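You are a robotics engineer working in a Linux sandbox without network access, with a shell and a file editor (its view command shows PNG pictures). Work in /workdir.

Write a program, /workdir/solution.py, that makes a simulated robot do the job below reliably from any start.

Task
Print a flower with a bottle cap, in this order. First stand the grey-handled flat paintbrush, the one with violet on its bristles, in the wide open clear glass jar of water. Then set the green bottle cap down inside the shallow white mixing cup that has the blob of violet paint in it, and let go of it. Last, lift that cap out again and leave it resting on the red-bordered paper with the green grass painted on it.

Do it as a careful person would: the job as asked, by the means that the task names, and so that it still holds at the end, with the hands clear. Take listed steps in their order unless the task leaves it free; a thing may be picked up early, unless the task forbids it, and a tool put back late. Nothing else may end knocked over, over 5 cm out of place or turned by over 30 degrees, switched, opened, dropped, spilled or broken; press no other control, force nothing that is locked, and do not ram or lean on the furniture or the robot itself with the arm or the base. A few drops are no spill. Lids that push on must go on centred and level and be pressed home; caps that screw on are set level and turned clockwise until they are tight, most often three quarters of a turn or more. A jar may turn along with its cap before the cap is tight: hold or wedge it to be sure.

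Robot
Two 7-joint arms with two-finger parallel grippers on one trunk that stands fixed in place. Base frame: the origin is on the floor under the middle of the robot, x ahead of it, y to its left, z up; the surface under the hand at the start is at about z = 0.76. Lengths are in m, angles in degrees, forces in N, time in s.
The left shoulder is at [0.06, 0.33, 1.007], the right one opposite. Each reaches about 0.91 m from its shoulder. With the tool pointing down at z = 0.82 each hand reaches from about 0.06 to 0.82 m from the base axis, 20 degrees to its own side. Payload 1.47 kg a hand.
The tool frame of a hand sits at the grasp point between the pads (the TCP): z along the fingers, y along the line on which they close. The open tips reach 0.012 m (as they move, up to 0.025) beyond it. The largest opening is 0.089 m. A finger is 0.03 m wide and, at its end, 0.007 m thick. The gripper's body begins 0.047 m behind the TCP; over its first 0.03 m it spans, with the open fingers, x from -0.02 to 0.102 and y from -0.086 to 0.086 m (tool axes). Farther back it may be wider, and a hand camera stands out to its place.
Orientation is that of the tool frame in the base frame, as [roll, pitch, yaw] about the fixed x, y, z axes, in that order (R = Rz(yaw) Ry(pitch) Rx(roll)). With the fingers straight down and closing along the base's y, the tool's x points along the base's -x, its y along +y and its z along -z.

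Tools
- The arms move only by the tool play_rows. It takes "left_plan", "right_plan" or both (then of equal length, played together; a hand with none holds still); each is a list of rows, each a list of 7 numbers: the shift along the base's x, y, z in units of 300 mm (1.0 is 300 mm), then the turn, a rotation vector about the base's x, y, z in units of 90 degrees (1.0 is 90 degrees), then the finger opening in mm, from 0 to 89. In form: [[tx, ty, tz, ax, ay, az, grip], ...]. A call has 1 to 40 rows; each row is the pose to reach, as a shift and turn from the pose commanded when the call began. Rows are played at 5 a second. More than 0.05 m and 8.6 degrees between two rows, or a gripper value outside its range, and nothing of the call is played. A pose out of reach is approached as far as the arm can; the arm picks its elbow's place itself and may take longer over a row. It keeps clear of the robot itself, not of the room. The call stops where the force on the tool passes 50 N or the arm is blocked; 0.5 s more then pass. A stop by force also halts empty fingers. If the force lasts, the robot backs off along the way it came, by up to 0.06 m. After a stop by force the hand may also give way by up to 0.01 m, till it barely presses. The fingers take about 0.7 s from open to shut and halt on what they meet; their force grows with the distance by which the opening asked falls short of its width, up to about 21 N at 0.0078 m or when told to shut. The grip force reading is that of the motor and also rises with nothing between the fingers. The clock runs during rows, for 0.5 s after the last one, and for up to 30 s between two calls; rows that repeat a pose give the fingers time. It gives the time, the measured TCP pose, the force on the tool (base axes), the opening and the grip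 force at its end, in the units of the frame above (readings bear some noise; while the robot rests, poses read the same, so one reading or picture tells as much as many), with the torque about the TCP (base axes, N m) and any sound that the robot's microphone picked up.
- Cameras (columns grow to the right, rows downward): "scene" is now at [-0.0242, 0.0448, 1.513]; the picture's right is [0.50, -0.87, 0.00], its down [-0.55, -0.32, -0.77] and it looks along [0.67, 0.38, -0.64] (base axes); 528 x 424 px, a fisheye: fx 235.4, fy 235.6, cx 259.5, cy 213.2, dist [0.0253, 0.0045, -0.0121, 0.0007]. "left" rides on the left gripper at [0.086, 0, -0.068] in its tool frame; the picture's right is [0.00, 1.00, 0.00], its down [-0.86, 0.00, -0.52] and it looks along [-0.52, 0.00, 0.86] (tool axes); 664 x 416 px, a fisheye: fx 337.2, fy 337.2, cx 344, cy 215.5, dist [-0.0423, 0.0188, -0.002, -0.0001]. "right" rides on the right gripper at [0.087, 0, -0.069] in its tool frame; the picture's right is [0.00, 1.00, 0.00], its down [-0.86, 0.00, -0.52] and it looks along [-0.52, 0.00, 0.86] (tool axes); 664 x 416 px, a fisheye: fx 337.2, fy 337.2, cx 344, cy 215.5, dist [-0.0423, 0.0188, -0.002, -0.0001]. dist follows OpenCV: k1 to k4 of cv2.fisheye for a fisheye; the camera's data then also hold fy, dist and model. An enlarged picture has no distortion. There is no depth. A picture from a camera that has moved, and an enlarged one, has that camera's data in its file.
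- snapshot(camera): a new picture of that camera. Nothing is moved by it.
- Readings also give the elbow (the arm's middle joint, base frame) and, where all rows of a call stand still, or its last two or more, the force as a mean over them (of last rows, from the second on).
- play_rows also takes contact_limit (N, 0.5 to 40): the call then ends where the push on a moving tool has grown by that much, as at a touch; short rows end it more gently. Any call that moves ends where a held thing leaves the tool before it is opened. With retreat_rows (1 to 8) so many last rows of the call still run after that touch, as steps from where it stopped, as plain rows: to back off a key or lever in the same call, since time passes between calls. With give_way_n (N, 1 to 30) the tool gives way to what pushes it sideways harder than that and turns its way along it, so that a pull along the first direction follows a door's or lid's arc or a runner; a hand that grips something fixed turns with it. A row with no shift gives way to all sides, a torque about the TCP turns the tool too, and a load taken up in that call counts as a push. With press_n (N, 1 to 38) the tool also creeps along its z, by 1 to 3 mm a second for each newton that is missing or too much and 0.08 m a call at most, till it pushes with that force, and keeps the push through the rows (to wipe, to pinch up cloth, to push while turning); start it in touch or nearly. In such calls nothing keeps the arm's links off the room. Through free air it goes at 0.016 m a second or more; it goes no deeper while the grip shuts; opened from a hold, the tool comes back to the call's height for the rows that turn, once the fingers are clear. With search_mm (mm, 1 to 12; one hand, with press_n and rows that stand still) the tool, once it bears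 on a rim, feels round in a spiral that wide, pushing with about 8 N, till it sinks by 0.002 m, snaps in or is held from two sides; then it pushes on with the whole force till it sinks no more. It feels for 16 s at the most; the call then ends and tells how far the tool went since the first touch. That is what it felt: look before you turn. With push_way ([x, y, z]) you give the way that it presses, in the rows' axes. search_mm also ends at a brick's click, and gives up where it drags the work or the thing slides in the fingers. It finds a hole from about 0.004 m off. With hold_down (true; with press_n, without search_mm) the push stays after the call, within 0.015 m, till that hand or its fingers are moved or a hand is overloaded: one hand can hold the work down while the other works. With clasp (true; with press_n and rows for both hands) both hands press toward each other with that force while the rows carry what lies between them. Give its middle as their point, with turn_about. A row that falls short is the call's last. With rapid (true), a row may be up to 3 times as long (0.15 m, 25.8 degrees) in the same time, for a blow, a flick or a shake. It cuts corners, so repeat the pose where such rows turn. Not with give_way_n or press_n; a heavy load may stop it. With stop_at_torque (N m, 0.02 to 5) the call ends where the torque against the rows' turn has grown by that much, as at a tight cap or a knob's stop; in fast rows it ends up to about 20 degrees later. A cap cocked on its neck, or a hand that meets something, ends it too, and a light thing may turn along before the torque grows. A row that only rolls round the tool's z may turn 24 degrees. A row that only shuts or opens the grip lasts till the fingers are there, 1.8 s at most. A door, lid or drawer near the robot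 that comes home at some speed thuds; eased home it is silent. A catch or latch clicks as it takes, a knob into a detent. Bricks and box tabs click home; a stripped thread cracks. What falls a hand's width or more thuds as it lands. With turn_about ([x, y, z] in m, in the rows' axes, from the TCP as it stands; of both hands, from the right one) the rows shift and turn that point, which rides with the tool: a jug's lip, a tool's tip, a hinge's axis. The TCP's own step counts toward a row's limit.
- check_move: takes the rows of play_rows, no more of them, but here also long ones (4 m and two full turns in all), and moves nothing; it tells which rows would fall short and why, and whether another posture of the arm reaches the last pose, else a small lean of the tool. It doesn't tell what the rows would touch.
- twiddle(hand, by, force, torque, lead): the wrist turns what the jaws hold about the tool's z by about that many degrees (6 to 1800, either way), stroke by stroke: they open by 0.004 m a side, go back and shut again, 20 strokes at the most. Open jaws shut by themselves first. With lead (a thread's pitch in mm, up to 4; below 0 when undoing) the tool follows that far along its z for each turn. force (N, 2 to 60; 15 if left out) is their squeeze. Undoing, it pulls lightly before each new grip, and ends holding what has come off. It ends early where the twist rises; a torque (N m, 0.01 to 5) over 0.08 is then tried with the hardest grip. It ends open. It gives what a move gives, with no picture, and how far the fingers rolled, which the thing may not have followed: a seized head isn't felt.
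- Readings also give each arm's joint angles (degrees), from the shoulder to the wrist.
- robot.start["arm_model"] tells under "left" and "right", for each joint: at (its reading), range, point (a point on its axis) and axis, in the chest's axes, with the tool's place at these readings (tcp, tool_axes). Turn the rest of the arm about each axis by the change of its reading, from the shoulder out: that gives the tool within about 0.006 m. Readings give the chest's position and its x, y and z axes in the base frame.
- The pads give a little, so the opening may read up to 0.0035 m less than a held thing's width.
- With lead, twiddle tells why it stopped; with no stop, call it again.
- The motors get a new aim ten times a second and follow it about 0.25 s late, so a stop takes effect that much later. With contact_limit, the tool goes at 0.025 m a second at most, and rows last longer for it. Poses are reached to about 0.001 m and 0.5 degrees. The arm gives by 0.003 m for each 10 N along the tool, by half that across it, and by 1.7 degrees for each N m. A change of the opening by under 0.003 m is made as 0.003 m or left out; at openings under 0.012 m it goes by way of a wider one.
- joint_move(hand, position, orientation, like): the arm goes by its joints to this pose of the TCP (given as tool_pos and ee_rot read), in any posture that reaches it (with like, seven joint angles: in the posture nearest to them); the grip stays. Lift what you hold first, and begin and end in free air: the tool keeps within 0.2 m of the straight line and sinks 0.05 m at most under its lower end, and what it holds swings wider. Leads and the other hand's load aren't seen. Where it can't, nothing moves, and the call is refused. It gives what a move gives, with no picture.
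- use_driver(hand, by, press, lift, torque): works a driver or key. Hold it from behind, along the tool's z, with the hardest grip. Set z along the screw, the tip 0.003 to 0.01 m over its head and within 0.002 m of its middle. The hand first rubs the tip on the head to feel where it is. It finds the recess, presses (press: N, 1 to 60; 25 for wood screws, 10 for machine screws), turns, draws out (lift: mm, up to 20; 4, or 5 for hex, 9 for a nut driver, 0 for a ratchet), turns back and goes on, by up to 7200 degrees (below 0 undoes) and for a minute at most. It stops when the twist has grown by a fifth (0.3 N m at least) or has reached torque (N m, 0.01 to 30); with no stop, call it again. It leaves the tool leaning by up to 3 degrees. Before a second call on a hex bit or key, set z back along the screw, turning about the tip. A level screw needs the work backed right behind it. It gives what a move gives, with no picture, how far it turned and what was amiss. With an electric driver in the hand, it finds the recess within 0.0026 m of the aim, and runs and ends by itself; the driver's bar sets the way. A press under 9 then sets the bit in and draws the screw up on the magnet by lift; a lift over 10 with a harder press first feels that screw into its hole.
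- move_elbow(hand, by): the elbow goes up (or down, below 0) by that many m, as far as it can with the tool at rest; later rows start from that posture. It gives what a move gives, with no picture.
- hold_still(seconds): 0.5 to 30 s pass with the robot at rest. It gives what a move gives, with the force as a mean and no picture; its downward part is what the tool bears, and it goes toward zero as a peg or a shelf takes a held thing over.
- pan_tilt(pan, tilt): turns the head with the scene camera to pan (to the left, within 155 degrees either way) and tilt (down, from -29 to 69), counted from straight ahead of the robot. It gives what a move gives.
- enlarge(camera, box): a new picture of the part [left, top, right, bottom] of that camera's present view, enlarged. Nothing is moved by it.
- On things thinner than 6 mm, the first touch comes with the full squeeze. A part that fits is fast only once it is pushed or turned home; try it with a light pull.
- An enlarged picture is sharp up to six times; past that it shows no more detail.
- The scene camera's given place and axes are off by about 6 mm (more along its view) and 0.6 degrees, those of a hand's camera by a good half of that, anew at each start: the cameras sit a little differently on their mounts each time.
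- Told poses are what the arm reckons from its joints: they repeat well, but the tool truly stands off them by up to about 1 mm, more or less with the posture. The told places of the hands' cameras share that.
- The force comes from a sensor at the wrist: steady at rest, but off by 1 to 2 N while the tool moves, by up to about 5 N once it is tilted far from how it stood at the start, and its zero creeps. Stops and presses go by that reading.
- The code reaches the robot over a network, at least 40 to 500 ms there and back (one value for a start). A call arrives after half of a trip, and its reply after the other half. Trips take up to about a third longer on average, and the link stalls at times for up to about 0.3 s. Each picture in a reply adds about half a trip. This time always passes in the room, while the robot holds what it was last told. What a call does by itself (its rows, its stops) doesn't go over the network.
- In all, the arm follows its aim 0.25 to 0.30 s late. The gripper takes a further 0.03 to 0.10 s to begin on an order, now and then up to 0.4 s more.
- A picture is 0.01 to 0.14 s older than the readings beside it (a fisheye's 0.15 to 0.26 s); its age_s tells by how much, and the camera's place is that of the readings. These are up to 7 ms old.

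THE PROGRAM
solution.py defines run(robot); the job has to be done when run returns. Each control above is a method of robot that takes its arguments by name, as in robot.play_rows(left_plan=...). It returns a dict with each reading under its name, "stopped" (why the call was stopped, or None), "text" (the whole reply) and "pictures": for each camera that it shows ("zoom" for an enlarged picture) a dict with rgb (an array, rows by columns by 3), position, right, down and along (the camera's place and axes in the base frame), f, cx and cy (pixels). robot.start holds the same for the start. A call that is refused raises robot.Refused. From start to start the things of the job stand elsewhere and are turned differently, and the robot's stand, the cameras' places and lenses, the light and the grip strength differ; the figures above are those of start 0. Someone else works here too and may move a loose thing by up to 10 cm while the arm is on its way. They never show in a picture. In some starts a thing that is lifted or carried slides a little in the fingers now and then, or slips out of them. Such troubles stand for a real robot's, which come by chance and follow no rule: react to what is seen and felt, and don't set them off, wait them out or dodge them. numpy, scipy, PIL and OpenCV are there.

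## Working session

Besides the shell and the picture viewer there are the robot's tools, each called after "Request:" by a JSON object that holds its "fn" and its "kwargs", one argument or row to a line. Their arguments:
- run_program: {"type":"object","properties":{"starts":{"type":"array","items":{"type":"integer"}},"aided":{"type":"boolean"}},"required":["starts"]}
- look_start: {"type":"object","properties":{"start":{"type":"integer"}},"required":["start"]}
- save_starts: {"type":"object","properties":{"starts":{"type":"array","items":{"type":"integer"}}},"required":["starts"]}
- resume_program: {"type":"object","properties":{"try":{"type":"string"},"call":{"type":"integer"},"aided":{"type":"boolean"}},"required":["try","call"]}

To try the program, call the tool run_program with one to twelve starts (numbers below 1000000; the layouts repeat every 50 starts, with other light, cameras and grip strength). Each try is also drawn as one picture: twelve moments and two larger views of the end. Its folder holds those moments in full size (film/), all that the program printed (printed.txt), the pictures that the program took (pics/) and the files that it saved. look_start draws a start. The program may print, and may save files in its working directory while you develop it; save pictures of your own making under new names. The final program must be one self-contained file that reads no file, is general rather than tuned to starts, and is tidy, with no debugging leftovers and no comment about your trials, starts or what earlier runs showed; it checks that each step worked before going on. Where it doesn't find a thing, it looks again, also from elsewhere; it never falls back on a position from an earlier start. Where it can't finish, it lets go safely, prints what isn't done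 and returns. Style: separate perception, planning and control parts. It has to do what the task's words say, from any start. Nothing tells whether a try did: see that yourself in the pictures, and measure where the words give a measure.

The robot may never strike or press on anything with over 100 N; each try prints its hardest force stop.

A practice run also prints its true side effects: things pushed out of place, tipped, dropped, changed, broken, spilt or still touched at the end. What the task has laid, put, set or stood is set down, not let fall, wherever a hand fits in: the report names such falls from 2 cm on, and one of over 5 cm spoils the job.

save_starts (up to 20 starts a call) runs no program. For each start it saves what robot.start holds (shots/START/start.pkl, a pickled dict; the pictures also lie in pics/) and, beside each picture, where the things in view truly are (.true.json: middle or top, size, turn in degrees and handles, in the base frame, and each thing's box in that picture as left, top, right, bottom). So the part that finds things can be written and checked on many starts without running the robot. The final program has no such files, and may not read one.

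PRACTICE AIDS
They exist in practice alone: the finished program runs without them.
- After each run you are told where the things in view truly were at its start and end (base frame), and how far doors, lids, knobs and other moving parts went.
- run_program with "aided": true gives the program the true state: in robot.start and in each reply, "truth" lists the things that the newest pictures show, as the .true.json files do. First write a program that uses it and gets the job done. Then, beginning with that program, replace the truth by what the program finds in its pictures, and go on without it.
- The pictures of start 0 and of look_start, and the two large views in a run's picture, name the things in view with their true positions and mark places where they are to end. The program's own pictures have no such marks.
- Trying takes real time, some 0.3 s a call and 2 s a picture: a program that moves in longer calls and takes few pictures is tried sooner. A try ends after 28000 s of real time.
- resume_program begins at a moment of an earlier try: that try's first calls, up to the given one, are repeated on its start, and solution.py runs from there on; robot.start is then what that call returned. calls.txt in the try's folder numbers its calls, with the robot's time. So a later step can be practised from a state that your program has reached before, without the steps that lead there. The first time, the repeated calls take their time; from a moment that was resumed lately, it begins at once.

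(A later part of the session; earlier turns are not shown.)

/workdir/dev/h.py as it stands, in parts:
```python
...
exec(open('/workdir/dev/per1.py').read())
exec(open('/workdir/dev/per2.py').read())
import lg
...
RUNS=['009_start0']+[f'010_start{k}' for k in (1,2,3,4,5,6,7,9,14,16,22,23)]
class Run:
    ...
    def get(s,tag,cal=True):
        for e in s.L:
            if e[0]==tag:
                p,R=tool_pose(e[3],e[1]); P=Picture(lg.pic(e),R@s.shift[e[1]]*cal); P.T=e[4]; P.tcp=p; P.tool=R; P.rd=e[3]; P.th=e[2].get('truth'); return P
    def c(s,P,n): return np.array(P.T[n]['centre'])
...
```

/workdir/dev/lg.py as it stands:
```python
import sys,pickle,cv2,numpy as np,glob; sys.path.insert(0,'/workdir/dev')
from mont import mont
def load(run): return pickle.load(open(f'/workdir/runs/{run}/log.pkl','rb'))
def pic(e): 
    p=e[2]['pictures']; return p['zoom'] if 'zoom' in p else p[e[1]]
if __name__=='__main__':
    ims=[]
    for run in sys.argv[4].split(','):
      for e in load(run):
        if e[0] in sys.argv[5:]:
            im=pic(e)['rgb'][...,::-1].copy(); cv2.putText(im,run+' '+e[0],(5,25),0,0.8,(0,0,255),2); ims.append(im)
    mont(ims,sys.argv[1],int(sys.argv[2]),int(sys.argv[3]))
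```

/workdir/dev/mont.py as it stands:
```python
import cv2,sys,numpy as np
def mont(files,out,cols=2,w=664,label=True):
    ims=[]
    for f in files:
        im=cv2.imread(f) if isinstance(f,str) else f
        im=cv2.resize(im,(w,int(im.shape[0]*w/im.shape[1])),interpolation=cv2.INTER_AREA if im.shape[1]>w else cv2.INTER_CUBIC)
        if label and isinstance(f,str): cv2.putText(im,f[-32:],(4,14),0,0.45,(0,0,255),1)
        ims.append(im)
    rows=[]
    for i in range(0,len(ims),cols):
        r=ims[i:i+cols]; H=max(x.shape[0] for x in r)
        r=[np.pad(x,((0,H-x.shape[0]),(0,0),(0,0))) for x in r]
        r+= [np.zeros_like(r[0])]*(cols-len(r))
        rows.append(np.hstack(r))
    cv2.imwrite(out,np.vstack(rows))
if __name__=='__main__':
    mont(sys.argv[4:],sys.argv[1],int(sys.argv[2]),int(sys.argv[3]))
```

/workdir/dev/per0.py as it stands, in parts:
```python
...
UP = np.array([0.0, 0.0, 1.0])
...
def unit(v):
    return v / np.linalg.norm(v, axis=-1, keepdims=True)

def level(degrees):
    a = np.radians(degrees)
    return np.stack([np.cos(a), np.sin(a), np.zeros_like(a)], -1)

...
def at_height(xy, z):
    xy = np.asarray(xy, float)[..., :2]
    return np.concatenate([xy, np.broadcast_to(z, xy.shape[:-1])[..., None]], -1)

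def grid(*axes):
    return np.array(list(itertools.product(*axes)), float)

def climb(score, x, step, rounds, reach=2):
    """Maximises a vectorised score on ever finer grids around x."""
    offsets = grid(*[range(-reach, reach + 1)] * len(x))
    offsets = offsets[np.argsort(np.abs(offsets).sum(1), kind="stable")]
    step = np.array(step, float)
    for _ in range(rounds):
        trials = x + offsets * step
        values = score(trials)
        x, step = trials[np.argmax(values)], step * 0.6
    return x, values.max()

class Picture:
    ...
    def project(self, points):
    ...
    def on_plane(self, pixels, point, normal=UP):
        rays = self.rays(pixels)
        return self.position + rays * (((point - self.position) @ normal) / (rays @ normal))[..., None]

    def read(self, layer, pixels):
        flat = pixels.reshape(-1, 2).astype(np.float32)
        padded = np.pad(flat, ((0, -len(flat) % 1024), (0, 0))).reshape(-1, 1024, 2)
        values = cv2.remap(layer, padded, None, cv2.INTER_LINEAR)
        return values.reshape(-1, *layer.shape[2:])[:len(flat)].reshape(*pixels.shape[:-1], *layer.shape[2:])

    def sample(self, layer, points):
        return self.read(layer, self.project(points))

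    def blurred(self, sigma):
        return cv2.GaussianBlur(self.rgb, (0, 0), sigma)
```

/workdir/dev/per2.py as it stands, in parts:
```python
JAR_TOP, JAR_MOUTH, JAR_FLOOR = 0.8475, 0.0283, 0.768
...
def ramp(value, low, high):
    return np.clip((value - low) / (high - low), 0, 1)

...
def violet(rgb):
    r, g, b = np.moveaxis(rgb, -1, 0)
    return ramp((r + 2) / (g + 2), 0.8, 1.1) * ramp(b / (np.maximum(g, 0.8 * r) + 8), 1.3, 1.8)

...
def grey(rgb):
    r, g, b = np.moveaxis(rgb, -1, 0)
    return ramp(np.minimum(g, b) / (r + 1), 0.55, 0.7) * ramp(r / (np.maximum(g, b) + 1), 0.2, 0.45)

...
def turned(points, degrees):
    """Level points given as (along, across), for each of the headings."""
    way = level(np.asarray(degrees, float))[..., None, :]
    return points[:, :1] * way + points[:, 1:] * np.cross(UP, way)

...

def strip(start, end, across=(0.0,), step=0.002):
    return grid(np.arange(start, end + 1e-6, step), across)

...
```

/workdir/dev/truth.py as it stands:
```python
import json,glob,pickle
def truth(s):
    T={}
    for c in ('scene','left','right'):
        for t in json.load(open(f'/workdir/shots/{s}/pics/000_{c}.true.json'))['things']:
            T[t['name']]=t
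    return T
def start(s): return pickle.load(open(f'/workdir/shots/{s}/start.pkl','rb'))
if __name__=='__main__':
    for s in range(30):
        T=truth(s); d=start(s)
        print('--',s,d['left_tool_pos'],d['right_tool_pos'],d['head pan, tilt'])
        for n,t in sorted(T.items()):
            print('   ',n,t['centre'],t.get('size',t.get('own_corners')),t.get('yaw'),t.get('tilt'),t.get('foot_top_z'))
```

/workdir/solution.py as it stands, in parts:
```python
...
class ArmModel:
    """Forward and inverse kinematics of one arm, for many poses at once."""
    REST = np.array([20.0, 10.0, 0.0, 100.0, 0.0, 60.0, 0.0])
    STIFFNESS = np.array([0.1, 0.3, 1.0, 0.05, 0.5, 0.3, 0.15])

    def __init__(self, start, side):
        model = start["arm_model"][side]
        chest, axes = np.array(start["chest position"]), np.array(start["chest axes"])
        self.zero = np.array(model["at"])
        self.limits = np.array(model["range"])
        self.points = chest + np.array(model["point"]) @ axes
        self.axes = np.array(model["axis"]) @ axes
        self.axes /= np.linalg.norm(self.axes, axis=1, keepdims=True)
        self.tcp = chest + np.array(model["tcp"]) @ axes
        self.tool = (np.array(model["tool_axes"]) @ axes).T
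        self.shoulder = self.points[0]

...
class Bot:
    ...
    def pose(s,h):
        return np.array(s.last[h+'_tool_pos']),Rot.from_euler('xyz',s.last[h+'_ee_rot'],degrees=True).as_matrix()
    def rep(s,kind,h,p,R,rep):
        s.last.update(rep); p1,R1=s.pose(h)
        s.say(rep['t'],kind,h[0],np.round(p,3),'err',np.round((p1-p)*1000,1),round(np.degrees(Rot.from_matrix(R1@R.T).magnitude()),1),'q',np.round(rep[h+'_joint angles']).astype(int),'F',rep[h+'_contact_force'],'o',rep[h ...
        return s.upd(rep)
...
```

View /workdir/view/c.png

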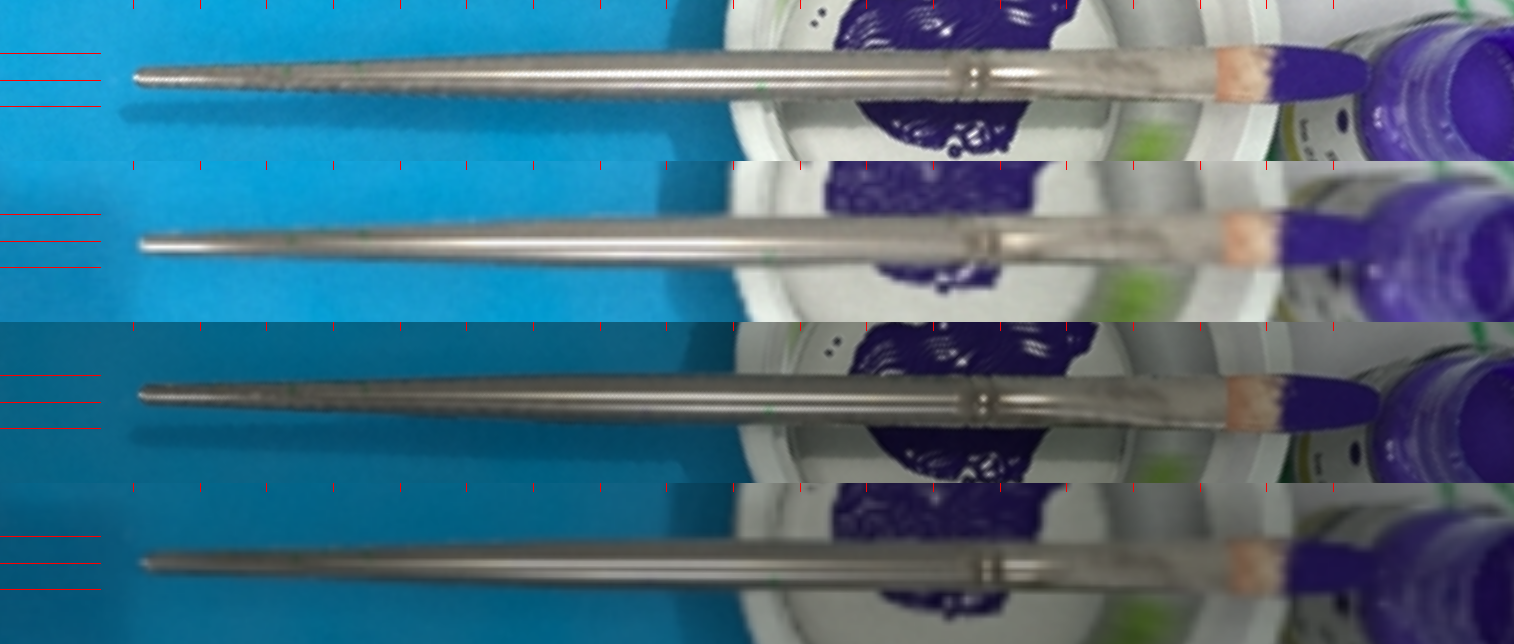

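```bash
cd /workdir; python3 - <<'EOF'
s=open('dev/per2.py').read()
s=s[:s.index('def strip(')]
s+='''
BRUSH_BAND = 0.171

def peach(rgb):
    r, g, b = np.moveaxis(rgb, -1, 0)
    return ramp(r / (g + 2), 1.05, 1.2) * ramp(r / (b + 2), 1.1, 1.3)

def blobs(mask):
    """Middle (column, row) and area of each patch of a mask, the largest first."""
    _, _, stats, middles = cv2.connectedComponentsWithStats(np.uint8(mask))
    return sorted(zip(middles[1:], stats[1:, cv2.CC_STAT_AREA]), key=lambda blob: -blob[1])

def contrast(a, b):
    return ramp(np.abs(a - b).max(-1), 6, 30)

def sight_brush(picture, z):
    """Where the brush's butt and the edge of its violet show on a level plane, or None."""
    rgb = picture.blurred(0.7)
    near = np.ones((7, 7))
    marks = cv2.dilate(peach(rgb), near) * cv2.dilate(violet(rgb), near)
    back = np.arange(0.012, 0.150, 0.003)
    width = np.interp(BRUSH_BAND - back, [0, 0.03, 0.06], [0.0013, 0.0028, 0.0038])

    def colours(trials, along, across=0.0):
        points = turned(np.column_stack(np.broadcast_arrays(along, across)), trials[:, 2])
        return picture.sample(rgb, at_height(trials, z)[:, None] + points)

    def likeness(trials):
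        sides = [contrast(colours(trials, -back, sign * (width - 0.0008)), colours(trials, -back, sign * (width + 0.0008)))
                 for sign in (-1, 1)]
        handle = (np.minimum(*sides) + sum(sides)) / 3 * grey(colours(trials, -back))
        bristles = violet(colours(trials, np.array([0.001, 0.003, 0.006]))).mean(1)
        band = peach(colours(trials, np.array([-0.001, -0.003, -0.005]))).mean(1)
        return 0.7 * handle.mean(1) + 0.15 * (bristles + band)

    fits = []
    for pixel, _ in blobs(marks > 0.3)[:8]:
        x, y, _ = picture.on_plane(pixel, z * UP)
        trials = grid([x - 0.002, x, x + 0.002], [y - 0.002, y, y + 0.002], np.arange(0, 360, 1.0))
        fits.append(climb(likeness, trials[np.argmax(likeness(trials))], [0.0007, 0.0007, 0.4], 4))
    fit, score = max(fits, key=lambda f: f[1], default=(None, 0))
    if fit is None: return None
    along = -np.arange(0.08, 0.26, 0.0005)
    middle, left, right = (colours(fit[None], along, across)[0] for across in (0, 0.006, -0.006))
    there = np.minimum(contrast(middle, left), contrast(middle, right)) * grey(middle)
    butt = along[np.argmax(np.cumsum(there - 0.5))]
    band = at_height(fit, z)
    return band + butt * level(fit[2]), band, score, sorted([f[1] for f in fits])[::-1]

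def find_bristles(picture, expected, normal):
    """Middle of the violet on a held brush, which lies in the plane of the pads; or None."""
    for pixel, area in blobs(violet(picture.blurred(0.7)) > 0.5):
        place = picture.on_plane(pixel, expected, normal)
        size = area * (np.linalg.norm(place - picture.position) / picture.focal[0]) ** 2
        if 1e-5 < size < 2e-4 and np.linalg.norm(place - expected) < 0.07:
            return place, size
    return None

def handle_in_jar(picture, jar, before=None):
    """How clearly a handle rises out of the jar's mouth, 0 to 1."""
    rgb = picture.blurred(0.7)
    leans = grid(np.arange(0, 360, 3.0), np.radians(np.arange(10, 42, 1.5)), [0.018, 0.022, 0.026])
    way = level(leans[:, 0]) * np.sin(leans[:, 1:2]) + UP * np.cos(leans[:, 1:2])
    mouth = at_height(jar, JAR_TOP) + level(leans[:, 0]) * leans[:, 2:]
    points = mouth[:, None] + way[:, None] * np.linspace(0.005, 0.07, 20)[:, None]
    aside = 0.007 * unit(np.cross(way, mouth - picture.position))[:, None]
    middle, left, right = (picture.sample(rgb, points + k * aside) for k in (0, 1, -1))
    there = np.minimum(contrast(middle, left), contrast(middle, right)) * ramp(middle[..., 0] / (middle.max(-1) + 1), 0.15, 0.3)
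    if before is not None:
        there *= contrast(middle, picture.sample(before.blurred(0.7), points))
    return there.mean(1).max()
'''
open('dev/per2.py','w').write(s)
EOF
cat > dev/t6.py <<'EOF'
from h import *
R=[Run(n) for n in RUNS]
BR='wide flat paintbrush'
for tag in ('brush1','brush2','sv2z','sv2'):
    for i,r in enumerate(R):
        P=r.get(tag); c=r.c(P,BR); d=level(np.float64(P.T[BR]['yaw'])); t0=time.time(); n=np.cross(UP,d)
        f=sight_brush(P,0.794)
        if f is None: print(tag,r.name,None); continue
        e=f[0]-(c-d*0.0935); e2=f[1]-(c+d*0.0775)
        print(tag,r.name,np.round(f[3],2),(np.array([e@d,e@n,e2@d,e2@n])*1000).round(1),round(time.time()-t0,1))
for r in R:
    P=r.get('obs1')
    if P is None: continue
    Q=r.get('hover'); exp=Q.tcp+Q.tool@(np.array([0,0,.008])+0.147*np.array([.7071,0,.7071]))
    f=find_bristles(P,exp,Q.tool[:,1]); j=r.c(P,'water jar')
    print(r.name,None if f is None else (((f[0]-exp)*1000).round(1),round(f[1]*1e6)),[round(float(handle_in_jar(r.get(t),j)),2) for t in ('obs4','obs0','jar1','sv1z','sv2z')],round(float(handle_in_jar(r.get('obs4'),j,r.get('obs0'))),2))
EOF
cd dev; python3 t6.py
```

```text
brush1 009_start0 [0.85] [-0.   0.2 -0.5 -1.7] 0.1
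brush1 010_start1 [0.82] [-1.  -1.8 -3.  -3.3] 0.1
brush1 010_start2 [0.84] [-0.7 -0.1 -0.2 -1.8] 0.1
brush1 010_start3 [0.82 0.82 0.81] [ 0.3  0.1 -1.7 -0.9] 0.3
brush1 010_start4 [0.82] [ 0.6 -1.  -0.9 -0.6] 0.1
brush1 010_start5 [0.89 0.53 0.53] [-0.8  0.4 -0.8 -0.8] 0.3
brush1 010_start6 [0.86] [-0.5 -0.4 -1.  -1.1] 0.1
brush1 010_start7 None
brush1 010_start9 [0.84] [-0.4 -0.9 -0.4 -1.4] 0.1
brush1 010_start14 [0.82 0.82] [-0.3 -0.7 -1.3 -0.5] 0.2
brush1 010_start16 [0.84 0.84] [ 0.4 -1.5  0.4 -2.7] 0.2
brush1 010_start22 [0.86] [1.6 0.  1.6 0.6] 0.1
brush1 010_start23 None
brush2 009_start0 [0.87] [ 1.  -0.4 -1.  -0.3] 0.1
brush2 010_start1 [0.79] [ 0.6 -0.1 -0.9 -1.7] 0.1
brush2 010_start2 [0.84] [ 0.5  1.7 -0.5 -1.7] 0.1
brush2 010_start3 [0.78] [ 1.   1.2 -0.5  0.6] 0.1
brush2 010_start4 [0.82] [ 1.  -0.5 -0.   0.8] 0.1
brush2 010_start5 [0.85 0.54] [-0.6  0.5 -2.1 -1.4] 0.2
brush2 010_start6 [0.85] [ 0.8  1.1 -0.7 -0.1] 0.1
brush2 010_start7 [0.83] [ 0.4  1.5  0.3 -1.5] 0.1
brush2 010_start9 [0.85] [ 0.6  0.3 -0.5 -1.1] 0.1
brush2 010_start14 [0.82] [ 0.8 -0.9 -1.7 -0.4] 0.1
brush2 010_start16 [0.8] [ 0.7 -0.2 -0.3 -1.1] 0.1
brush2 010_start22 [0.84] [0.8 1.4 0.3 0.9] 0.1
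brush2 010_start23 None
sv2z 009_start0 [0.39] [ 79.7 -17.1   1.6  -2.8] 0.1
sv2z 010_start1 None
sv2z 010_start2 [0.58] [49.5  0.6  2.  -0.6] 0.1
sv2z 010_start3 [0.34] [ 78.2 -17.6  -1.5  -3.2] 0.1
sv2z 010_start4 [0.72] [-0.2 -0.8 -2.2 -2. ] 0.1
sv2z 010_start5 None
sv2z 010_start6 None
sv2z 010_start7 [0.34] [ 92.1 -12.5   1.6  -3.3] 0.1
sv2z 010_start9 [0.74] [ 1.8 -1.4  1.2 -2.9] 0.1
sv2z 010_start14 None
sv2z 010_start16 [0.68] [ 1.5 -0.2  1.  -2.2] 0.1
sv2z 010_start22 None
sv2z 010_start23 None
sv2 009_start0 [0.56] [ 1.6 -0.4  3.1 -2.1] 0.1
sv2 010_start1 [0.41] [ 1.4  0.1  4.4 -4.3] 0.1
sv2 010_start2 [0.55] [ 2.4  2.3  4.3 -1.9] 0.1
sv2 010_start3 [0.4] [ 0.9 -0.8  1.8 -4.6] 0.1
sv2 010_start4 [0.51] [ 1.6 -0.7  1.1 -2.6] 0.1
sv2 010_start5 [0.6] [ 2.9  2.7  1.3 -0.9] 0.1
sv2 010_start6 [0.42] [ 3.2  0.9  5.6 -2.9] 0.1
sv2 010_start7 [0.43] [ 2.3 -1.3  4.8 -5.9] 0.1
sv2 010_start9 [0.59] [ 3.  -1.6  1.  -3.6] 0.1
sv2 010_start14 [0.52] [ 3.8  3.3  3.3 -0.2] 0.1
sv2 010_start16 [0.54] [ 3.2 -0.1  5.2 -3.1] 0.1
sv2 010_start22 [0.58] [ 1.3 -1.4  2.2 -5. ] 0.1
sv2 010_start23 [0.54] [ 1.4 -1.2  0.3 -6. ] 0.1
009_start0 (array([ 3.4, -1.1, -2. ]), 26) [1.0, 0.89, 1.0, 1.0, 1.0] 1.0
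010_start1 (array([ 3.3, -2. ,  1.4]), 69) [1.0, 0.77, 0.67, 0.9, 0.91] 1.0
010_start2 (array([ 4. , -0.9, -1.8]), 18) [1.0, 0.59, 0.65, 0.93, 1.0] 1.0
010_start3 (array([ 6.3, -1.1,  3.1]), 34) [1.0, 0.48, 0.81, 1.0, 0.72] 1.0
010_start4 (array([-6.6,  2.4,  6.1]), 27) [1.0, 0.71, 1.0, 0.72, 0.86] 1.0
010_start5 (array([ 3.5, -1.8, -2. ]), 59) [1.0, 0.79, 0.65, 1.0, 0.93] 1.0
010_start9 (array([ 4.4, -2.4, -4.5]), 51) [1.0, 0.4, 1.0, 0.81, 1.0] 1.0
010_start14 (array([-1.5,  0.3,  1.8]), 36) [1.0, 0.35, 0.85, 0.96, 0.95] 1.0
010_start16 (array([ 1.6, -1.3, -1.2]), 59) [1.0, 0.51, 0.88, 0.84, 0.77] 1.0
010_start22 None [1.0, 1.0, 1.0, 0.22, 0.89] 1.0
010_start23 None [1.0, 1.0, 1.0, 0.37, 0.63] 1.0
```

```bash
cd /workdir; cat > dev/t8.py <<'EOF'
from h import *
import truth
def white(rgb):
    rgb=rgb.astype(np.float32); m=(rgb.min(2)>0.72*rgb.max(2))&(rgb.min(2)>80)&(rgb.max(2)<250); w=np.median(rgb[m]/rgb[m][:,1:2],0); return w,m.mean(),np.percentile(rgb[m][:,1],80)
W=np.array([[*white(truth.start(s)['pictures'][h]['rgb'])[0],*white(truth.start(s)['pictures'][h]['rgb'])[1:]] for s in range(30) for h in('left','right')]); print(W.min(0),W.max(0),W.std(0))
BR='wide flat paintbrush'
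for n in RUNS:
    r=Run(n); P=r.get('brush1'); c=r.c(P,BR); d=level(np.float64(P.T[BR]['yaw'])); b=P.blurred(1.5)
    s=f"{n} {white(r.start['pictures']['right']['rgb'])[0][::2].round(2)} {white(P.rgb)[0][::2].round(2)} peach {P.sample(b,(c+d*0.0725)[None])[0].round()} vio {P.sample(b,(c+d*0.083)[None])[0].round()} | {white(r.start['pictures']['left']['rgb'])[0][::2].round(2)}"
    P=r.get('obs1')
    if P is not None:
        Q=r.get('hover'); exp=Q.tcp+Q.tool@(np.array([0,0,.008])+0.147*np.array([.7071,0,.7071])); u,v=P.project(exp).astype(int); w=P.blurred(1.5)[v-25:v+25,u-25:u+25].reshape(-1,3)
        s+=f" {white(P.rgb)[0][::2].round(2)} tip {w[np.argmax((w[:,2]+w[:,0])/(w[:,1]+5))].round()}"
    print(s)
EOF
cd dev; python3 t8.py
```

```text
[  0.9306   1.       0.9097   0.1915 137.    ] [  1.06     1.       1.0438   0.3434 210.    ] [ 0.028   0.      0.0329  0.0328 16.1999]
009_start0 [1.01 0.99] [0.99 1.02] peach [201. 168. 139.] vio [ 54.  36. 122.] | [1.02 0.97] [1.02 0.97] tip [19. 18. 75.]
010_start1 [0.97 0.96] [0.96 0.96] peach [151. 131. 102.] vio [40. 30. 85.] | [0.95 0.98] [0.97 0.95] tip [27. 18. 94.]
010_start2 [1.   0.92] [0.97 0.96] peach [162. 135. 105.] vio [42. 27. 93.] | [1.01 0.96] [1.03 0.94] tip [19. 14. 57.]
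010_start3 [0.99 0.95] [0.96 0.98] peach [143. 116.  90.] vio [36. 23. 85.] | [0.99 0.95] [1.   0.94] tip [21. 19. 66.]
010_start4 [0.99 0.99] [0.97 1.01] peach [116.  89.  69.] vio [28. 17. 70.] | [0.99 1.01] [0.99 1.01] tip [13. 12. 61.]
010_start5 [1.04 0.91] [1.02 0.94] peach [165. 134. 103.] vio [41. 25. 84.] | [0.99 0.96] [1.   0.95] tip [26. 18. 83.]
010_start6 [1.01 0.94] [0.99 0.97] peach [181. 154. 123.] vio [45. 29. 99.] | [1.   0.95]
010_start7 [0.98 0.93] [0.95 0.98] peach [173. 148. 118.] vio [ 45.  31. 104.] | [0.99 0.93]
010_start9 [1.01 0.92] [0.98 0.96] peach [159. 132. 102.] vio [41. 27. 90.] | [0.99 0.94] [0.99 0.95] tip [22. 17. 75.]
010_start14 [0.96 0.95] [0.95 0.97] peach [146. 128. 100.] vio [35. 23. 82.] | [0.98 0.98] [1.   0.95] tip [15. 14. 57.]
010_start16 [0.99 0.97] [0.96 1.  ] peach [173. 144. 116.] vio [ 45.  31. 103.] | [0.99 0.99] [1.   0.98] tip [20. 16. 76.]
010_start22 [1.01 0.96] [0.99 0.98] peach [155. 119.  91.] vio [40. 24. 91.] | [0.98 0.96] [0.97 0.97] tip [32. 29. 65.]
010_start23 [0.93 1.02] [0.92 1.02] peach [143. 126. 105.] vio [35. 25. 89.] | [0.94 1.  ] [0.93 1.01] tip [19. 24. 71.]
```

```bash
cd /workdir; cat > dev/core.py <<'EOF'
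"""Prints a flower: stands the brush in the water jar, dips the bottle cap in the paint, sets it on the paper.

The right hand moves the brush while the left hand's camera watches the jar; then the left hand moves the cap.
Lengths are in metres, angles in degrees, places in the base frame.
"""
import itertools
from collections import namedtuple

import cv2
import numpy as np
from scipy import ndimage
from scipy.spatial.transform import Rotation as Rot

TABLE = 0.760
JAR_MOUTH, JAR_TOP, JAR_FLOOR = 0.0283, TABLE + 0.0875, TABLE + 0.008
CUP_RIM, CUP_TOP, CUP_FLOOR = 0.0425, TABLE + 0.0305, TABLE + 0.002
CAP_RADIUS, CAP_HEIGHT = 0.014, 0.013
BRUSH_LENGTH, BRUSH_PAINT, BRUSH_GRIP = 0.187, 0.171, 0.032  # from the butt: tip, edge of the paint, grip
PAPER_HALF = np.array([0.1025, 0.0715])  # half the length and width of the red border

CAMERA = np.array([0.086, 0.0, -0.069])  # a hand camera's place, in tool axes
FINGER_TIP, FINGER_HALF = 0.025, 0.015  # reach of nearly shut fingers beyond the TCP; half their width
UP = np.array([0.0, 0.0, 1.0])

Brush = namedtuple("Brush", "butt way")
Paper = namedtuple("Paper", "middle heading")


# ---------------------------------------------------------------- geometry

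def unit(v):
    return v / np.linalg.norm(v, axis=-1, keepdims=True)


def level(degrees):
    a = np.radians(degrees)
    return np.stack([np.cos(a), np.sin(a), np.zeros_like(a)], -1)


def bearing(v):
    return np.degrees(np.arctan2(v[1], v[0]))


def apart(a, b):
    """Distance on the level."""
    return np.linalg.norm(np.asarray(a)[..., :2] - np.asarray(b)[..., :2], axis=-1)


def at_height(xy, z):
    xy = np.asarray(xy, float)[..., :2]
    return np.concatenate([xy, np.broadcast_to(z, xy.shape[:-1])[..., None]], -1)


def turned(points, heading):
    """Level offsets of points given as (along, across) a heading, or each of several headings."""
    way = level(np.asarray(heading, float))[..., None, :]
    return points[:, :1] * way + points[:, 1:] * np.cross(UP, way)


def grid(*axes):
    return np.array(list(itertools.product(*axes)), float)


def ramp(value, low, high):
    return np.clip((value - low) / (high - low), 0, 1)


def climb(score, x, step, rounds, reach=2):
    """Maximises a vectorised score on ever finer grids around x."""
    offsets = grid(*[range(-reach, reach + 1)] * len(x))
    offsets = offsets[np.argsort(np.abs(offsets).sum(1), kind="stable")]
    step = np.array(step, float)
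    for _ in range(rounds):
        trials = x + offsets * step
        values = score(trials)
        x, step = trials[np.argmax(values)], step * 0.6
    return x, values.max()


# ---------------------------------------------------------------- perception

class Picture:
    """A fisheye or enlarged picture with its camera's geometry."""

    def __init__(self, data, shift=0.0, gains=1.0):
        self.rgb = cv2.GaussianBlur(np.float32(data["rgb"] * gains), (0, 0), 0.7)
        self.position = np.array(data["position"]) + shift
        self.axes = np.array([data["right"], data["down"], data["along"]])
        self.focal = np.array([data["f"], data.get("fy", data["f"])])
        self.centre = np.array([data["cx"], data["cy"]])
        self.dist = list(data["dist"]) if data.get("model") == "fisheye" else None

    def bend(self, angle):
        return angle * np.polyval(self.dist[::-1] + [1.0], angle * angle)

    def project(self, points):
        q = (points - self.position) @ self.axes.T
        if self.dist is None:
            scale = 1 / np.maximum(q[..., 2], 1e-3)
        else:
            r = np.hypot(q[..., 0], q[..., 1]) + 1e-9
            scale = self.bend(np.minimum(np.arctan2(r, q[..., 2]), 1.3)) / r
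        return self.centre + self.focal * q[..., :2] * scale[..., None]

    def rays(self, pixels):
        xy = (np.asarray(pixels, float) - self.centre) / self.focal
        if self.dist is not None:
            r = np.linalg.norm(xy, axis=-1, keepdims=True) + 1e-9
            angles = np.linspace(0, 1.3, 200)
            xy = xy / r * np.tan(np.interp(r, self.bend(angles), angles))
        return unit(at_height(xy, 1.0) @ self.axes)

    def on_plane(self, pixels, point, normal=UP):
        rays = self.rays(pixels)
        return self.position + rays * (((point - self.position) @ normal) / (rays @ normal))[..., None]

    def scale(self, point):
        """Pixels to the metre at a point."""
        return self.focal[0] / np.linalg.norm(point - self.position)

    def read(self, layer, pixels):
        flat = np.float32(pixels.reshape(-1, 2))
        padded = np.pad(flat, ((0, -len(flat) % 1024), (0, 0))).reshape(-1, 1024, 2)
        values = cv2.remap(layer, padded, None, cv2.INTER_LINEAR).reshape(-1, *layer.shape[2:])
        return values[:len(flat)].reshape(*pixels.shape[:-1], *layer.shape[2:])

    def sample(self, layer, points):
        return self.read(layer, self.project(points))

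    def colours(self, points):
        return self.sample(self.rgb, points)


class TopView:
    """A picture redrawn on a level plane, as seen from above; rows run along x, columns along y."""

    def __init__(self, picture, centre, z, half, cell):
        self.picture, self.cell, self.z = picture, cell, z
        self.origin = np.array(centre[:2]) - half
        steps = np.arange(int(2 * half / cell) + 1)
        self.points = self.place(np.stack(np.meshgrid(steps, steps, indexing="ij"), -1))
        self.pixels = picture.project(self.points)
        self.rgb = self.draw(picture.rgb)
        self.seen = self.draw(np.ones(picture.rgb.shape[:2], np.float32)) > 0.99

    def draw(self, layer):
        return self.picture.read(layer, self.pixels)

    def place(self, cells):
        return at_height(self.origin + np.asarray(cells) * self.cell, self.z)

    def moved(self, layer, by):
        """The layer as read at a level offset from each cell."""
        shift = np.array([[1, 0, -by[1] / self.cell], [0, 1, -by[0] / self.cell]])
        return cv2.warpAffine(layer, shift, layer.shape[::-1])

    def ring(self, layers, radius):
        """Mean round a circle of layers that belong to evenly spaced directions from its middle."""
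        ways = level(np.arange(len(layers)) * 360 / len(layers))
        return sum(self.moved(layer * self.seen, way * radius) for layer, way in zip(layers, ways)) / len(ways)

    def stencil(self, layer, offsets):
        """Mean of a layer at these level offsets from each cell."""
        cells = np.round(offsets[:, :2] / self.cell).astype(int)
        reach = np.abs(cells).max()
        kernel = np.zeros((2 * reach + 1,) * 2, np.float32)
        np.add.at(kernel, tuple(cells.T + reach), 1 / len(cells))
        return cv2.filter2D(np.float32(layer), -1, kernel, borderType=cv2.BORDER_CONSTANT)

    def peaks(self, layer, least):
        """Places of the local maxima over a least value, the highest first."""
        cells = np.argwhere((layer == ndimage.maximum_filter(layer, int(0.03 / self.cell))) & (layer > least))
        return list(self.place(cells[np.argsort(-layer[tuple(cells.T)])]))


def green(rgb):
    r, g, b = np.moveaxis(rgb, -1, 0)
    return ramp((g - np.maximum(1.2 * r, b)) / (g + 10), 0.05, 0.25)


def violet(rgb):
    r, g, b = np.moveaxis(rgb, -1, 0)
    return ramp((r + 2) / (g + 2), 0.8, 1.1) * ramp(b / (np.maximum(g, 0.8 * r) + 8), 1.3, 1.8)


def peach(rgb):
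    r, g, b = np.moveaxis(rgb, -1, 0)
    return ramp(r / (g + 2), 1.03, 1.15) * ramp(r / (b + 2), 1.1, 1.3)


def red(rgb):
    r, g, b = np.moveaxis(rgb, -1, 0)
    return ramp((r - g) / (r + 20), 0.04, 0.14) * ramp(b / (g + 1), 0.8, 0.95) * ramp(r / (b + 1), 0.8, 0.95)


def blue(rgb):
    r, g, b = np.moveaxis(rgb, -1, 0)
    return ramp((np.minimum(g, b) - r) / (g + 10), 0.25, 0.45) * ramp(b / (g + 1), 0.8, 1.0)


def grey(rgb):
    r, g, b = np.moveaxis(rgb, -1, 0)
    return ramp(np.minimum(g, b) / (r + 1), 0.55, 0.7) * ramp(r / (np.maximum(g, b) + 1), 0.2, 0.45)


def contrast(a, b):
    return ramp(np.abs(a - b).max(-1), 6, 30)


def blobs(mask):
    """Middle pixel and area of each patch of a mask, the largest first."""
    _, _, stats, middles = cv2.connectedComponentsWithStats(np.uint8(mask))
    return sorted(zip(middles[1:], stats[1:, cv2.CC_STAT_AREA]), key=lambda blob: -blob[1])


def white_gains(picture):
    """Channel gains that take a camera's colour cast out of the pale things it sees."""
    low, high = picture.rgb.min(2), picture.rgb.max(2)
    pale = picture.rgb[(low > 0.72 * high) & (low > 80) & (high < 250)]
    return 1 / np.median(pale / pale[:, 1:2], 0) if len(pale) > 1000 else np.ones(3)


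# Edges of an open finger as its camera sees them: two ends and the way out, from the pad's face, in tool axes.
FINGER_EDGES = [((0.0106, 0, 0.0097), (-0.0094, 0, 0.0097), (0, 0, 1)),
                ((-0.0138, 0, 0.0046), (-0.0138, 0, -0.0124), (-1, 0, 0)),
                ((0.0156, 0.003, 0.0095), (0.0156, 0.006, 0.0095), (0, 0, 1)),
                ((0.0156, 0.0073, 0.0076), (0.0156, 0.0073, 0.0006), (0, 1, 0))]


def camera_shift(picture, tcp, tool, opening):
    """How far a hand camera sits off its told place, in tool axes, from the outline of its own open fingers."""
    points, along, outward = [], [], []
    for mirror, (a, b, out) in itertools.product(([1, 1, 1], [1, -1, 1]), FINGER_EDGES):
        points += list((np.linspace(a, b, 8) + [0, opening / 2, 0]) * mirror)
        along += [np.subtract(b, a) * mirror] * 8
        outward += [np.multiply(out, mirror)] * 8
    points = tcp + np.array(points) @ tool.T
    pixels = picture.project(points)
    normals = unit(picture.project(points + 0.01 * np.array(along) @ tool.T) - pixels)[:, ::-1] * [1, -1]
    out = picture.project(points + 1e-4 * np.array(outward) @ tool.T) - pixels
    normals *= np.sign((out * normals).sum(1, keepdims=True))
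    shift = np.zeros(3)
    for width, step, rounds in ((3.0, 0.002, 3), (1.0, 0.0006, 5)):
        light = cv2.GaussianBlur(np.clip(picture.rgb.max(2), 50, 110), (0, 0), 0.8 * width)

        def edge(shifts):
            at = picture.project(points - (shifts @ tool.T)[:, None])
            return (picture.read(light, at + width * normals) - picture.read(light, at - width * normals)).mean(1)

        shift, score = climb(edge, shift, [step] * 3, rounds, reach=3)
    return shift if score > 18 else np.zeros(3)


def find_jar(picture, near, half=0.2, least=0.45):
    """Middle of the glass jar's mouth, which shows as a thin dark ring; or None."""
    view = TopView(picture, near, JAR_TOP, half + JAR_MOUTH, 0.0007)
    light = np.log(view.rgb[..., 1:].mean(2) + 20)
    lines = [ramp(np.minimum(view.moved(light, step), view.moved(light, -step)) - light, 0, 0.08)
             for step in 0.002 * level(np.arange(0, 180, 7.5))]
    rims = [cv2.dilate(lines[k] - lines[k - 12], np.ones((2, 2))) for k in range(24)]
    score = view.ring(rims * 2, JAR_MOUTH)
    score -= cv2.GaussianBlur(score, (0, 0), 0.006 / view.cell)
    return next(iter(view.peaks(score, least)), None)


def find_cup(picture, near, half=0.2, paint=0.02):
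    """Middle of the rim of the white cup whose floor shows at least this share of violet; or None."""
    view = TopView(picture, near, CUP_TOP, half + CUP_RIM, 0.001)
    ways = level(np.arange(0, 360, 7.5))
    light = np.log(picture.rgb[..., 0] + 30)
    flat = view.draw(light)
    edges = [ramp(view.moved(flat, -step) - view.moved(flat, step), 0, 0.3) for step in 0.0015 * ways]
    floor = at_height(grid(*[np.linspace(-0.02, 0.02, 15)] * 2), CUP_FLOOR - CUP_TOP)

    def outline(places):
        rim = at_height(places, CUP_TOP)[:, None] + CUP_RIM * ways
        return ramp(picture.sample(light, rim - 0.0008 * ways) - picture.sample(light, rim + 0.0008 * ways), 0, 1).mean(1)

    for place in view.peaks(view.ring(edges, CUP_RIM), 0.47):
        if violet(picture.colours(place + floor)).mean() >= paint:
            return at_height(climb(outline, place[:2], [0.0007] * 2, 4)[0], CUP_TOP)
    return None


def find_cap(picture, near, half=0.5):
    """Middle of the top of the green cap, by the outline of a standing cylinder; or None."""
    layer = green(picture.rgb)
    ways = level(np.arange(0, 360, 10.0))
    top = TABLE + CAP_HEIGHT

    def outline(places):
        edge = at_height(places, top)[:, None] + CAP_RADIUS * ways
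        edge[..., 2] -= CAP_HEIGHT * (((edge - picture.position) * ways).sum(-1) < 0)
        inside = 2 * picture.sample(layer, edge - 0.0012 * ways) + picture.sample(layer, edge - 0.006 * ways)
        return (inside / 3 - picture.sample(layer, edge + 0.0012 * ways)).mean(1)

    fits = []
    for pixel, area in blobs(cv2.erode(layer, np.ones((3, 3))) > 0.5):
        place = picture.on_plane(pixel, (top - CAP_HEIGHT / 2) * UP)
        share = area / (np.pi * (CAP_RADIUS * picture.scale(place)) ** 2)
        if picture.rays(pixel)[2] < -0.3 and 0.25 < share < 3 and apart(place, near) < half:
            fits.append(climb(outline, place[:2], [0.002] * 2, 6))
    place, score = max(fits, key=lambda fit: fit[1], default=(None, 0))
    return at_height(place, top) if score > 0.5 else None


def find_paper(picture, near, half=0.25):
    """The sheet with a red border and green strokes on it; or None."""
    view = TopView(picture, near, TABLE, half + 0.1, 0.0025)
    border = cv2.dilate(view.draw(cv2.dilate(red(picture.rgb), np.ones((3, 3)))), np.ones((2, 2)))
    run = np.linspace(-1, 1, 60)
    outline = np.vstack([grid(run, [-1, 1]), grid([-1, 1], run)]) * PAPER_HALF
    best, paper = 0.3, None
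    for heading in np.arange(0, 180, 2.0):
        score = view.stencil(border, turned(outline, heading))
        if score.max() > best:
            best, paper = score.max(), Paper(view.place(np.unravel_index(score.argmax(), score.shape)), heading)
    if paper is None:
        return None
    sheet = picture.colours(paper.middle + turned(grid(run, run) * PAPER_HALF, paper.heading))
    return paper if green(sheet).mean() > 0.003 and blue(sheet).mean() < 0.2 else None


def sight_brush(picture, z=TABLE + 0.02):
    """Where the brush's butt and the edge of its paint show on a level plane; or None."""
    back = np.arange(0.012, 0.150, 0.003)
    width = np.interp(BRUSH_PAINT - back, [0, 0.03, 0.06], [0.0013, 0.0028, 0.0038])

    def colours(trials, along, across=0.0):
        offsets = turned(np.column_stack(np.broadcast_arrays(along, across)), trials[:, 2])
        return picture.colours(at_height(trials, z)[:, None] + offsets)

    def likeness(trials):
        sides = [contrast(colours(trials, -back, sign * (width - 0.0008)), colours(trials, -back, sign * (width + 0.0008)))
                 for sign in (-1, 1)]
        handle = (np.minimum(*sides) + sum(sides)) / 3 * grey(colours(trials, -back))
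        painted = violet(colours(trials, np.array([0.001, 0.003, 0.006])))
        bare = peach(colours(trials, np.array([-0.001, -0.003, -0.005])))
        return 0.7 * handle.mean(1) + 0.15 * (painted + bare).mean(1)

    spread = np.ones((9, 9))
    fits = []
    for pixel, _ in blobs(cv2.dilate(peach(picture.rgb), spread) * cv2.dilate(violet(picture.rgb), spread) > 0.3)[:12]:
        x, y, _ = picture.on_plane(pixel, z * UP)
        trials = grid([x - 0.002, x, x + 0.002], [y - 0.002, y, y + 0.002], np.arange(0, 360, 1.0))
        fits.append(climb(likeness, trials[np.argmax(likeness(trials))], [0.0007, 0.0007, 0.4], 4))
    fit, score = max(fits, key=lambda fit: fit[1], default=(None, 0))
    if score < 0.55:
        return None
    along = -np.arange(0.08, 0.26, 0.0005)
    middle, left, right = (colours(fit[None], along, across)[0] for across in (0, 0.006, -0.006))
    there = np.minimum(contrast(middle, left), contrast(middle, right)) * grey(middle)
    paint = at_height(fit, z)
    return np.array([paint + along[np.argmax(np.cumsum(there - 0.5))] * level(fit[2]), paint])


def locate_brush(first, second, z):
    """The brush in space, from two pictures taken to either side of it; or None if they disagree."""
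    sights = sight_brush(first, z), sight_brush(second, z)
    if sights[0] is None or sights[1] is None:
        return None
    ends = []
    for a, b in zip(*sights):
        across = np.cross(a - first.position, sights[0][1] - sights[0][0])
        end = second.on_plane(second.project(b), a, unit(across))
        if np.linalg.norm(np.cross(end - a, unit(a - first.position))) > 0.012:
            return None
        ends.append(at_height(end, max(end[2], TABLE + 0.002)))
    if abs(np.linalg.norm(ends[1] - ends[0]) - BRUSH_PAINT) > 0.015:
        return None
    way = unit(ends[1] - ends[0])
    return Brush((ends[0] + ends[1] - BRUSH_PAINT * way) / 2, way)


def change(picture, before):
    """How much each pixel differs from an earlier picture taken from the same place."""
    rows, columns = np.indices(picture.rgb.shape[:2])
    earlier = before.colours(before.position + picture.rays(np.stack([columns, rows], -1)))
    return np.abs(picture.rgb - earlier).max(2)


def find_bristles(picture, before, expected, normal):
    """Middle of the paint on the held brush, which lies in the plane between the pads; or None."""
    r, g, b = np.moveaxis(picture.rgb, -1, 0)
    places = []
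    for pixel, area in blobs((b > 1.7 * g + 5) & (r > 0.65 * g) & (change(picture, before) > 25)):
        place = picture.on_plane(pixel, expected, normal)
        if 1.5e-5 < area / picture.scale(place) ** 2 < 2.5e-4 and np.linalg.norm(place - expected) < 0.08:
            places.append(place)
    return min(places, key=lambda place: np.linalg.norm(place - expected), default=None)


def handle_in_jar(picture, before, jar):
    """Whether a handle that was not there before now rises out of the jar's mouth."""
    layer = change(picture, before)
    leans = grid(np.arange(0, 360, 3.0), np.radians(np.arange(10, 42, 1.5)), [0.016, 0.021, 0.026])
    way = level(leans[:, 0]) * np.sin(leans[:, 1:2]) + UP * np.cos(leans[:, 1:2])
    mouth = jar + level(leans[:, 0]) * leans[:, 2:]
    points = mouth[:, None] + way[:, None] * np.linspace(0, 0.065, 20)[:, None]
    aside = 0.007 * unit(np.cross(way, mouth - picture.position))[:, None]
    middle, left, right = (picture.sample(layer, points + k * aside) for k in (0, 1, -1))
    return ramp(middle - np.maximum(left, right), 5, 20).mean(1).max() > 0.6


def clutter(picture, centre, half=0.08):
    """Points round a place that show something other than the bare table or the green cap."""
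    view = TopView(picture, centre, TABLE + 0.01, half, 0.002)
    bare = np.maximum(blue(view.rgb), green(view.rgb)) > 0.3
    return view.points[ndimage.binary_opening(view.seen & ~bare, np.ones((3, 3)))]


def paint_pots(picture, centre, half=0.16):
    """Points round a place that show a patch of violet, such as the open paint pot."""
    view = TopView(picture, centre, TABLE + 0.025, half, 0.002)
    return view.points[ndimage.binary_opening(violet(view.rgb) > 0.5, np.ones((3, 3)))]


# ---------------------------------------------------------------- planning

class ArmModel:
    """Forward and inverse kinematics of one arm, for many poses at once."""
    REST = np.array([20.0, 10.0, 0.0, 100.0, 0.0, 60.0, 0.0])
    STIFFNESS = np.array([0.1, 0.3, 1.0, 0.05, 0.5, 0.3, 0.15])

    def __init__(self, start, side):
        model = start["arm_model"][side]
        chest, axes = np.array(start["chest position"]), np.array(start["chest axes"])
        self.zero = np.array(model["at"])
        self.limits = np.array(model["range"])
        self.points = chest + np.array(model["point"]) @ axes
        self.axes = unit(np.array(model["axis"]) @ axes)
        self.tcp = chest + np.array(model["tcp"]) @ axes
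        self.tool = (np.array(model["tool_axes"]) @ axes).T

    def azimuth(self, place):
        """Direction from the shoulder to a place."""
        return bearing(np.asarray(place)[:2] - self.points[0, :2])

    def forward(self, q):
        turn, shift = np.tile(np.eye(3), (len(q), 1, 1)), np.zeros((len(q), 3))
        points, axes = [], []
        for point, axis, angle in zip(self.points, self.axes, (q - self.zero).T):
            points.append(turn @ point + shift)
            axes.append(turn @ axis)
            turn = turn @ Rot.from_rotvec(np.radians(angle)[:, None] * axis).as_matrix()
            shift = points[-1] - turn @ point
        return turn @ self.tcp + shift, turn @ self.tool, np.stack(points, 1), np.stack(axes, 1)

    def solve(self, places, tools, q, rounds=60):
        """Joint angles near the rest posture for each pose, and the error that remains."""
        low, high = self.limits.T
        for k in range(rounds):
            at, tool, points, axes = self.forward(q)
            error = np.hstack([(places - at) / 0.3, Rot.from_matrix(tools @ tool.transpose(0, 2, 1)).as_rotvec()])
            columns = np.concatenate([np.cross(axes, at[:, None] - points) / 0.3, axes], 2)
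            jacobian = columns.transpose(0, 2, 1)
            inverse = columns @ np.linalg.inv(jacobian @ columns + 1e-3 * np.eye(6))
            over = np.maximum(q - high + 30, 0) + np.minimum(q - low - 30, 0)
            drift = -np.radians(self.STIFFNESS * (q - self.REST) + 3 * over)[..., None] * 0.15 * (k < rounds - 8)
            step = (drift + inverse @ (error[..., None] - jacobian @ drift))[..., 0]
            step *= 0.3 / np.maximum(0.3, np.abs(step).max(1, keepdims=True))
            q = np.clip(q + np.degrees(step), low + 5, high - 5)
        return q, np.linalg.norm(error, axis=1)

    def easiest(self, options, now):
        """Of options (place, tool, penalty), the one that the arm reaches at most ease, with its joint angles."""
        places, tools, penalties = (np.array(column * 2) for column in zip(*options))
        seeds = np.repeat([self.REST + np.eye(7)[6] * roll for roll in (-110, 110)], len(options), 0)
        q, error = self.solve(places, tools, seeds)
        strain = (self.STIFFNESS * np.radians(q - self.REST) ** 2).sum(1) + 0.15 * (np.radians(q - now) ** 2).sum(1)
        strain += np.exp(-q[:, 5].clip(-20, None) / 12) + np.exp((30 - q[:, 3]) / 6) + np.exp((np.abs(q[:, 6]) - 155) / 8)
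        best = np.argmin(penalties + strain + 3000 * np.maximum(error - 0.002, 0))
        return (places[best], tools[best], q[best]) if error[best] < 0.02 else None


def frame(heading, lean=0.0):
    """Tool axes with the fingers leaning from straight down toward a heading, the camera on the other side."""
    return Rot.from_euler("ZY", [heading, 180 - lean], degrees=True).as_matrix()


def search_spots(near):
    """Places to look at, from the likeliest one outward until the table in reach is covered."""
    spots = grid([0.5, 0.78], [-0.52, -0.31, -0.1, 0.11, 0.32, 0.5])
    return [at_height(spot, TABLE + 0.04) for spot in [near, *spots[np.argsort(apart(spots, near))]]]


def view_options(target, azimuths, slants, distances):
    """Poses from which a hand camera sees a target clear of its fingers; the first values are the best."""
    options = []
    for (i, azimuth), (j, slant), (k, distance) in itertools.product(*map(enumerate, (azimuths, slants, distances))):
        camera = target - distance * frame(azimuth, slant)[:, 2]
        for roll in range(0, 360, 30):
            tool = frame(azimuth, slant) @ Rot.from_euler("ZY", [roll, 20], degrees=True).as_matrix()
            options.append((camera - tool @ CAMERA, tool, i + j + k + 20 * max(0, tool[2, 2] + 0.25)))
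    return [option for option in options if option[0][2] > TABLE + 0.22]


def watch_options(jar, azimuth, clear_y):
    """Poses from which the left camera sees the jar from the side, out of the right hand's way."""
    options = view_options(jar, azimuth - np.array([70, 80, 60]), [52, 58, 46], np.arange(0.42, 0.95, 0.08))
    return [(place, tool, penalty / 2) for place, tool, penalty in options
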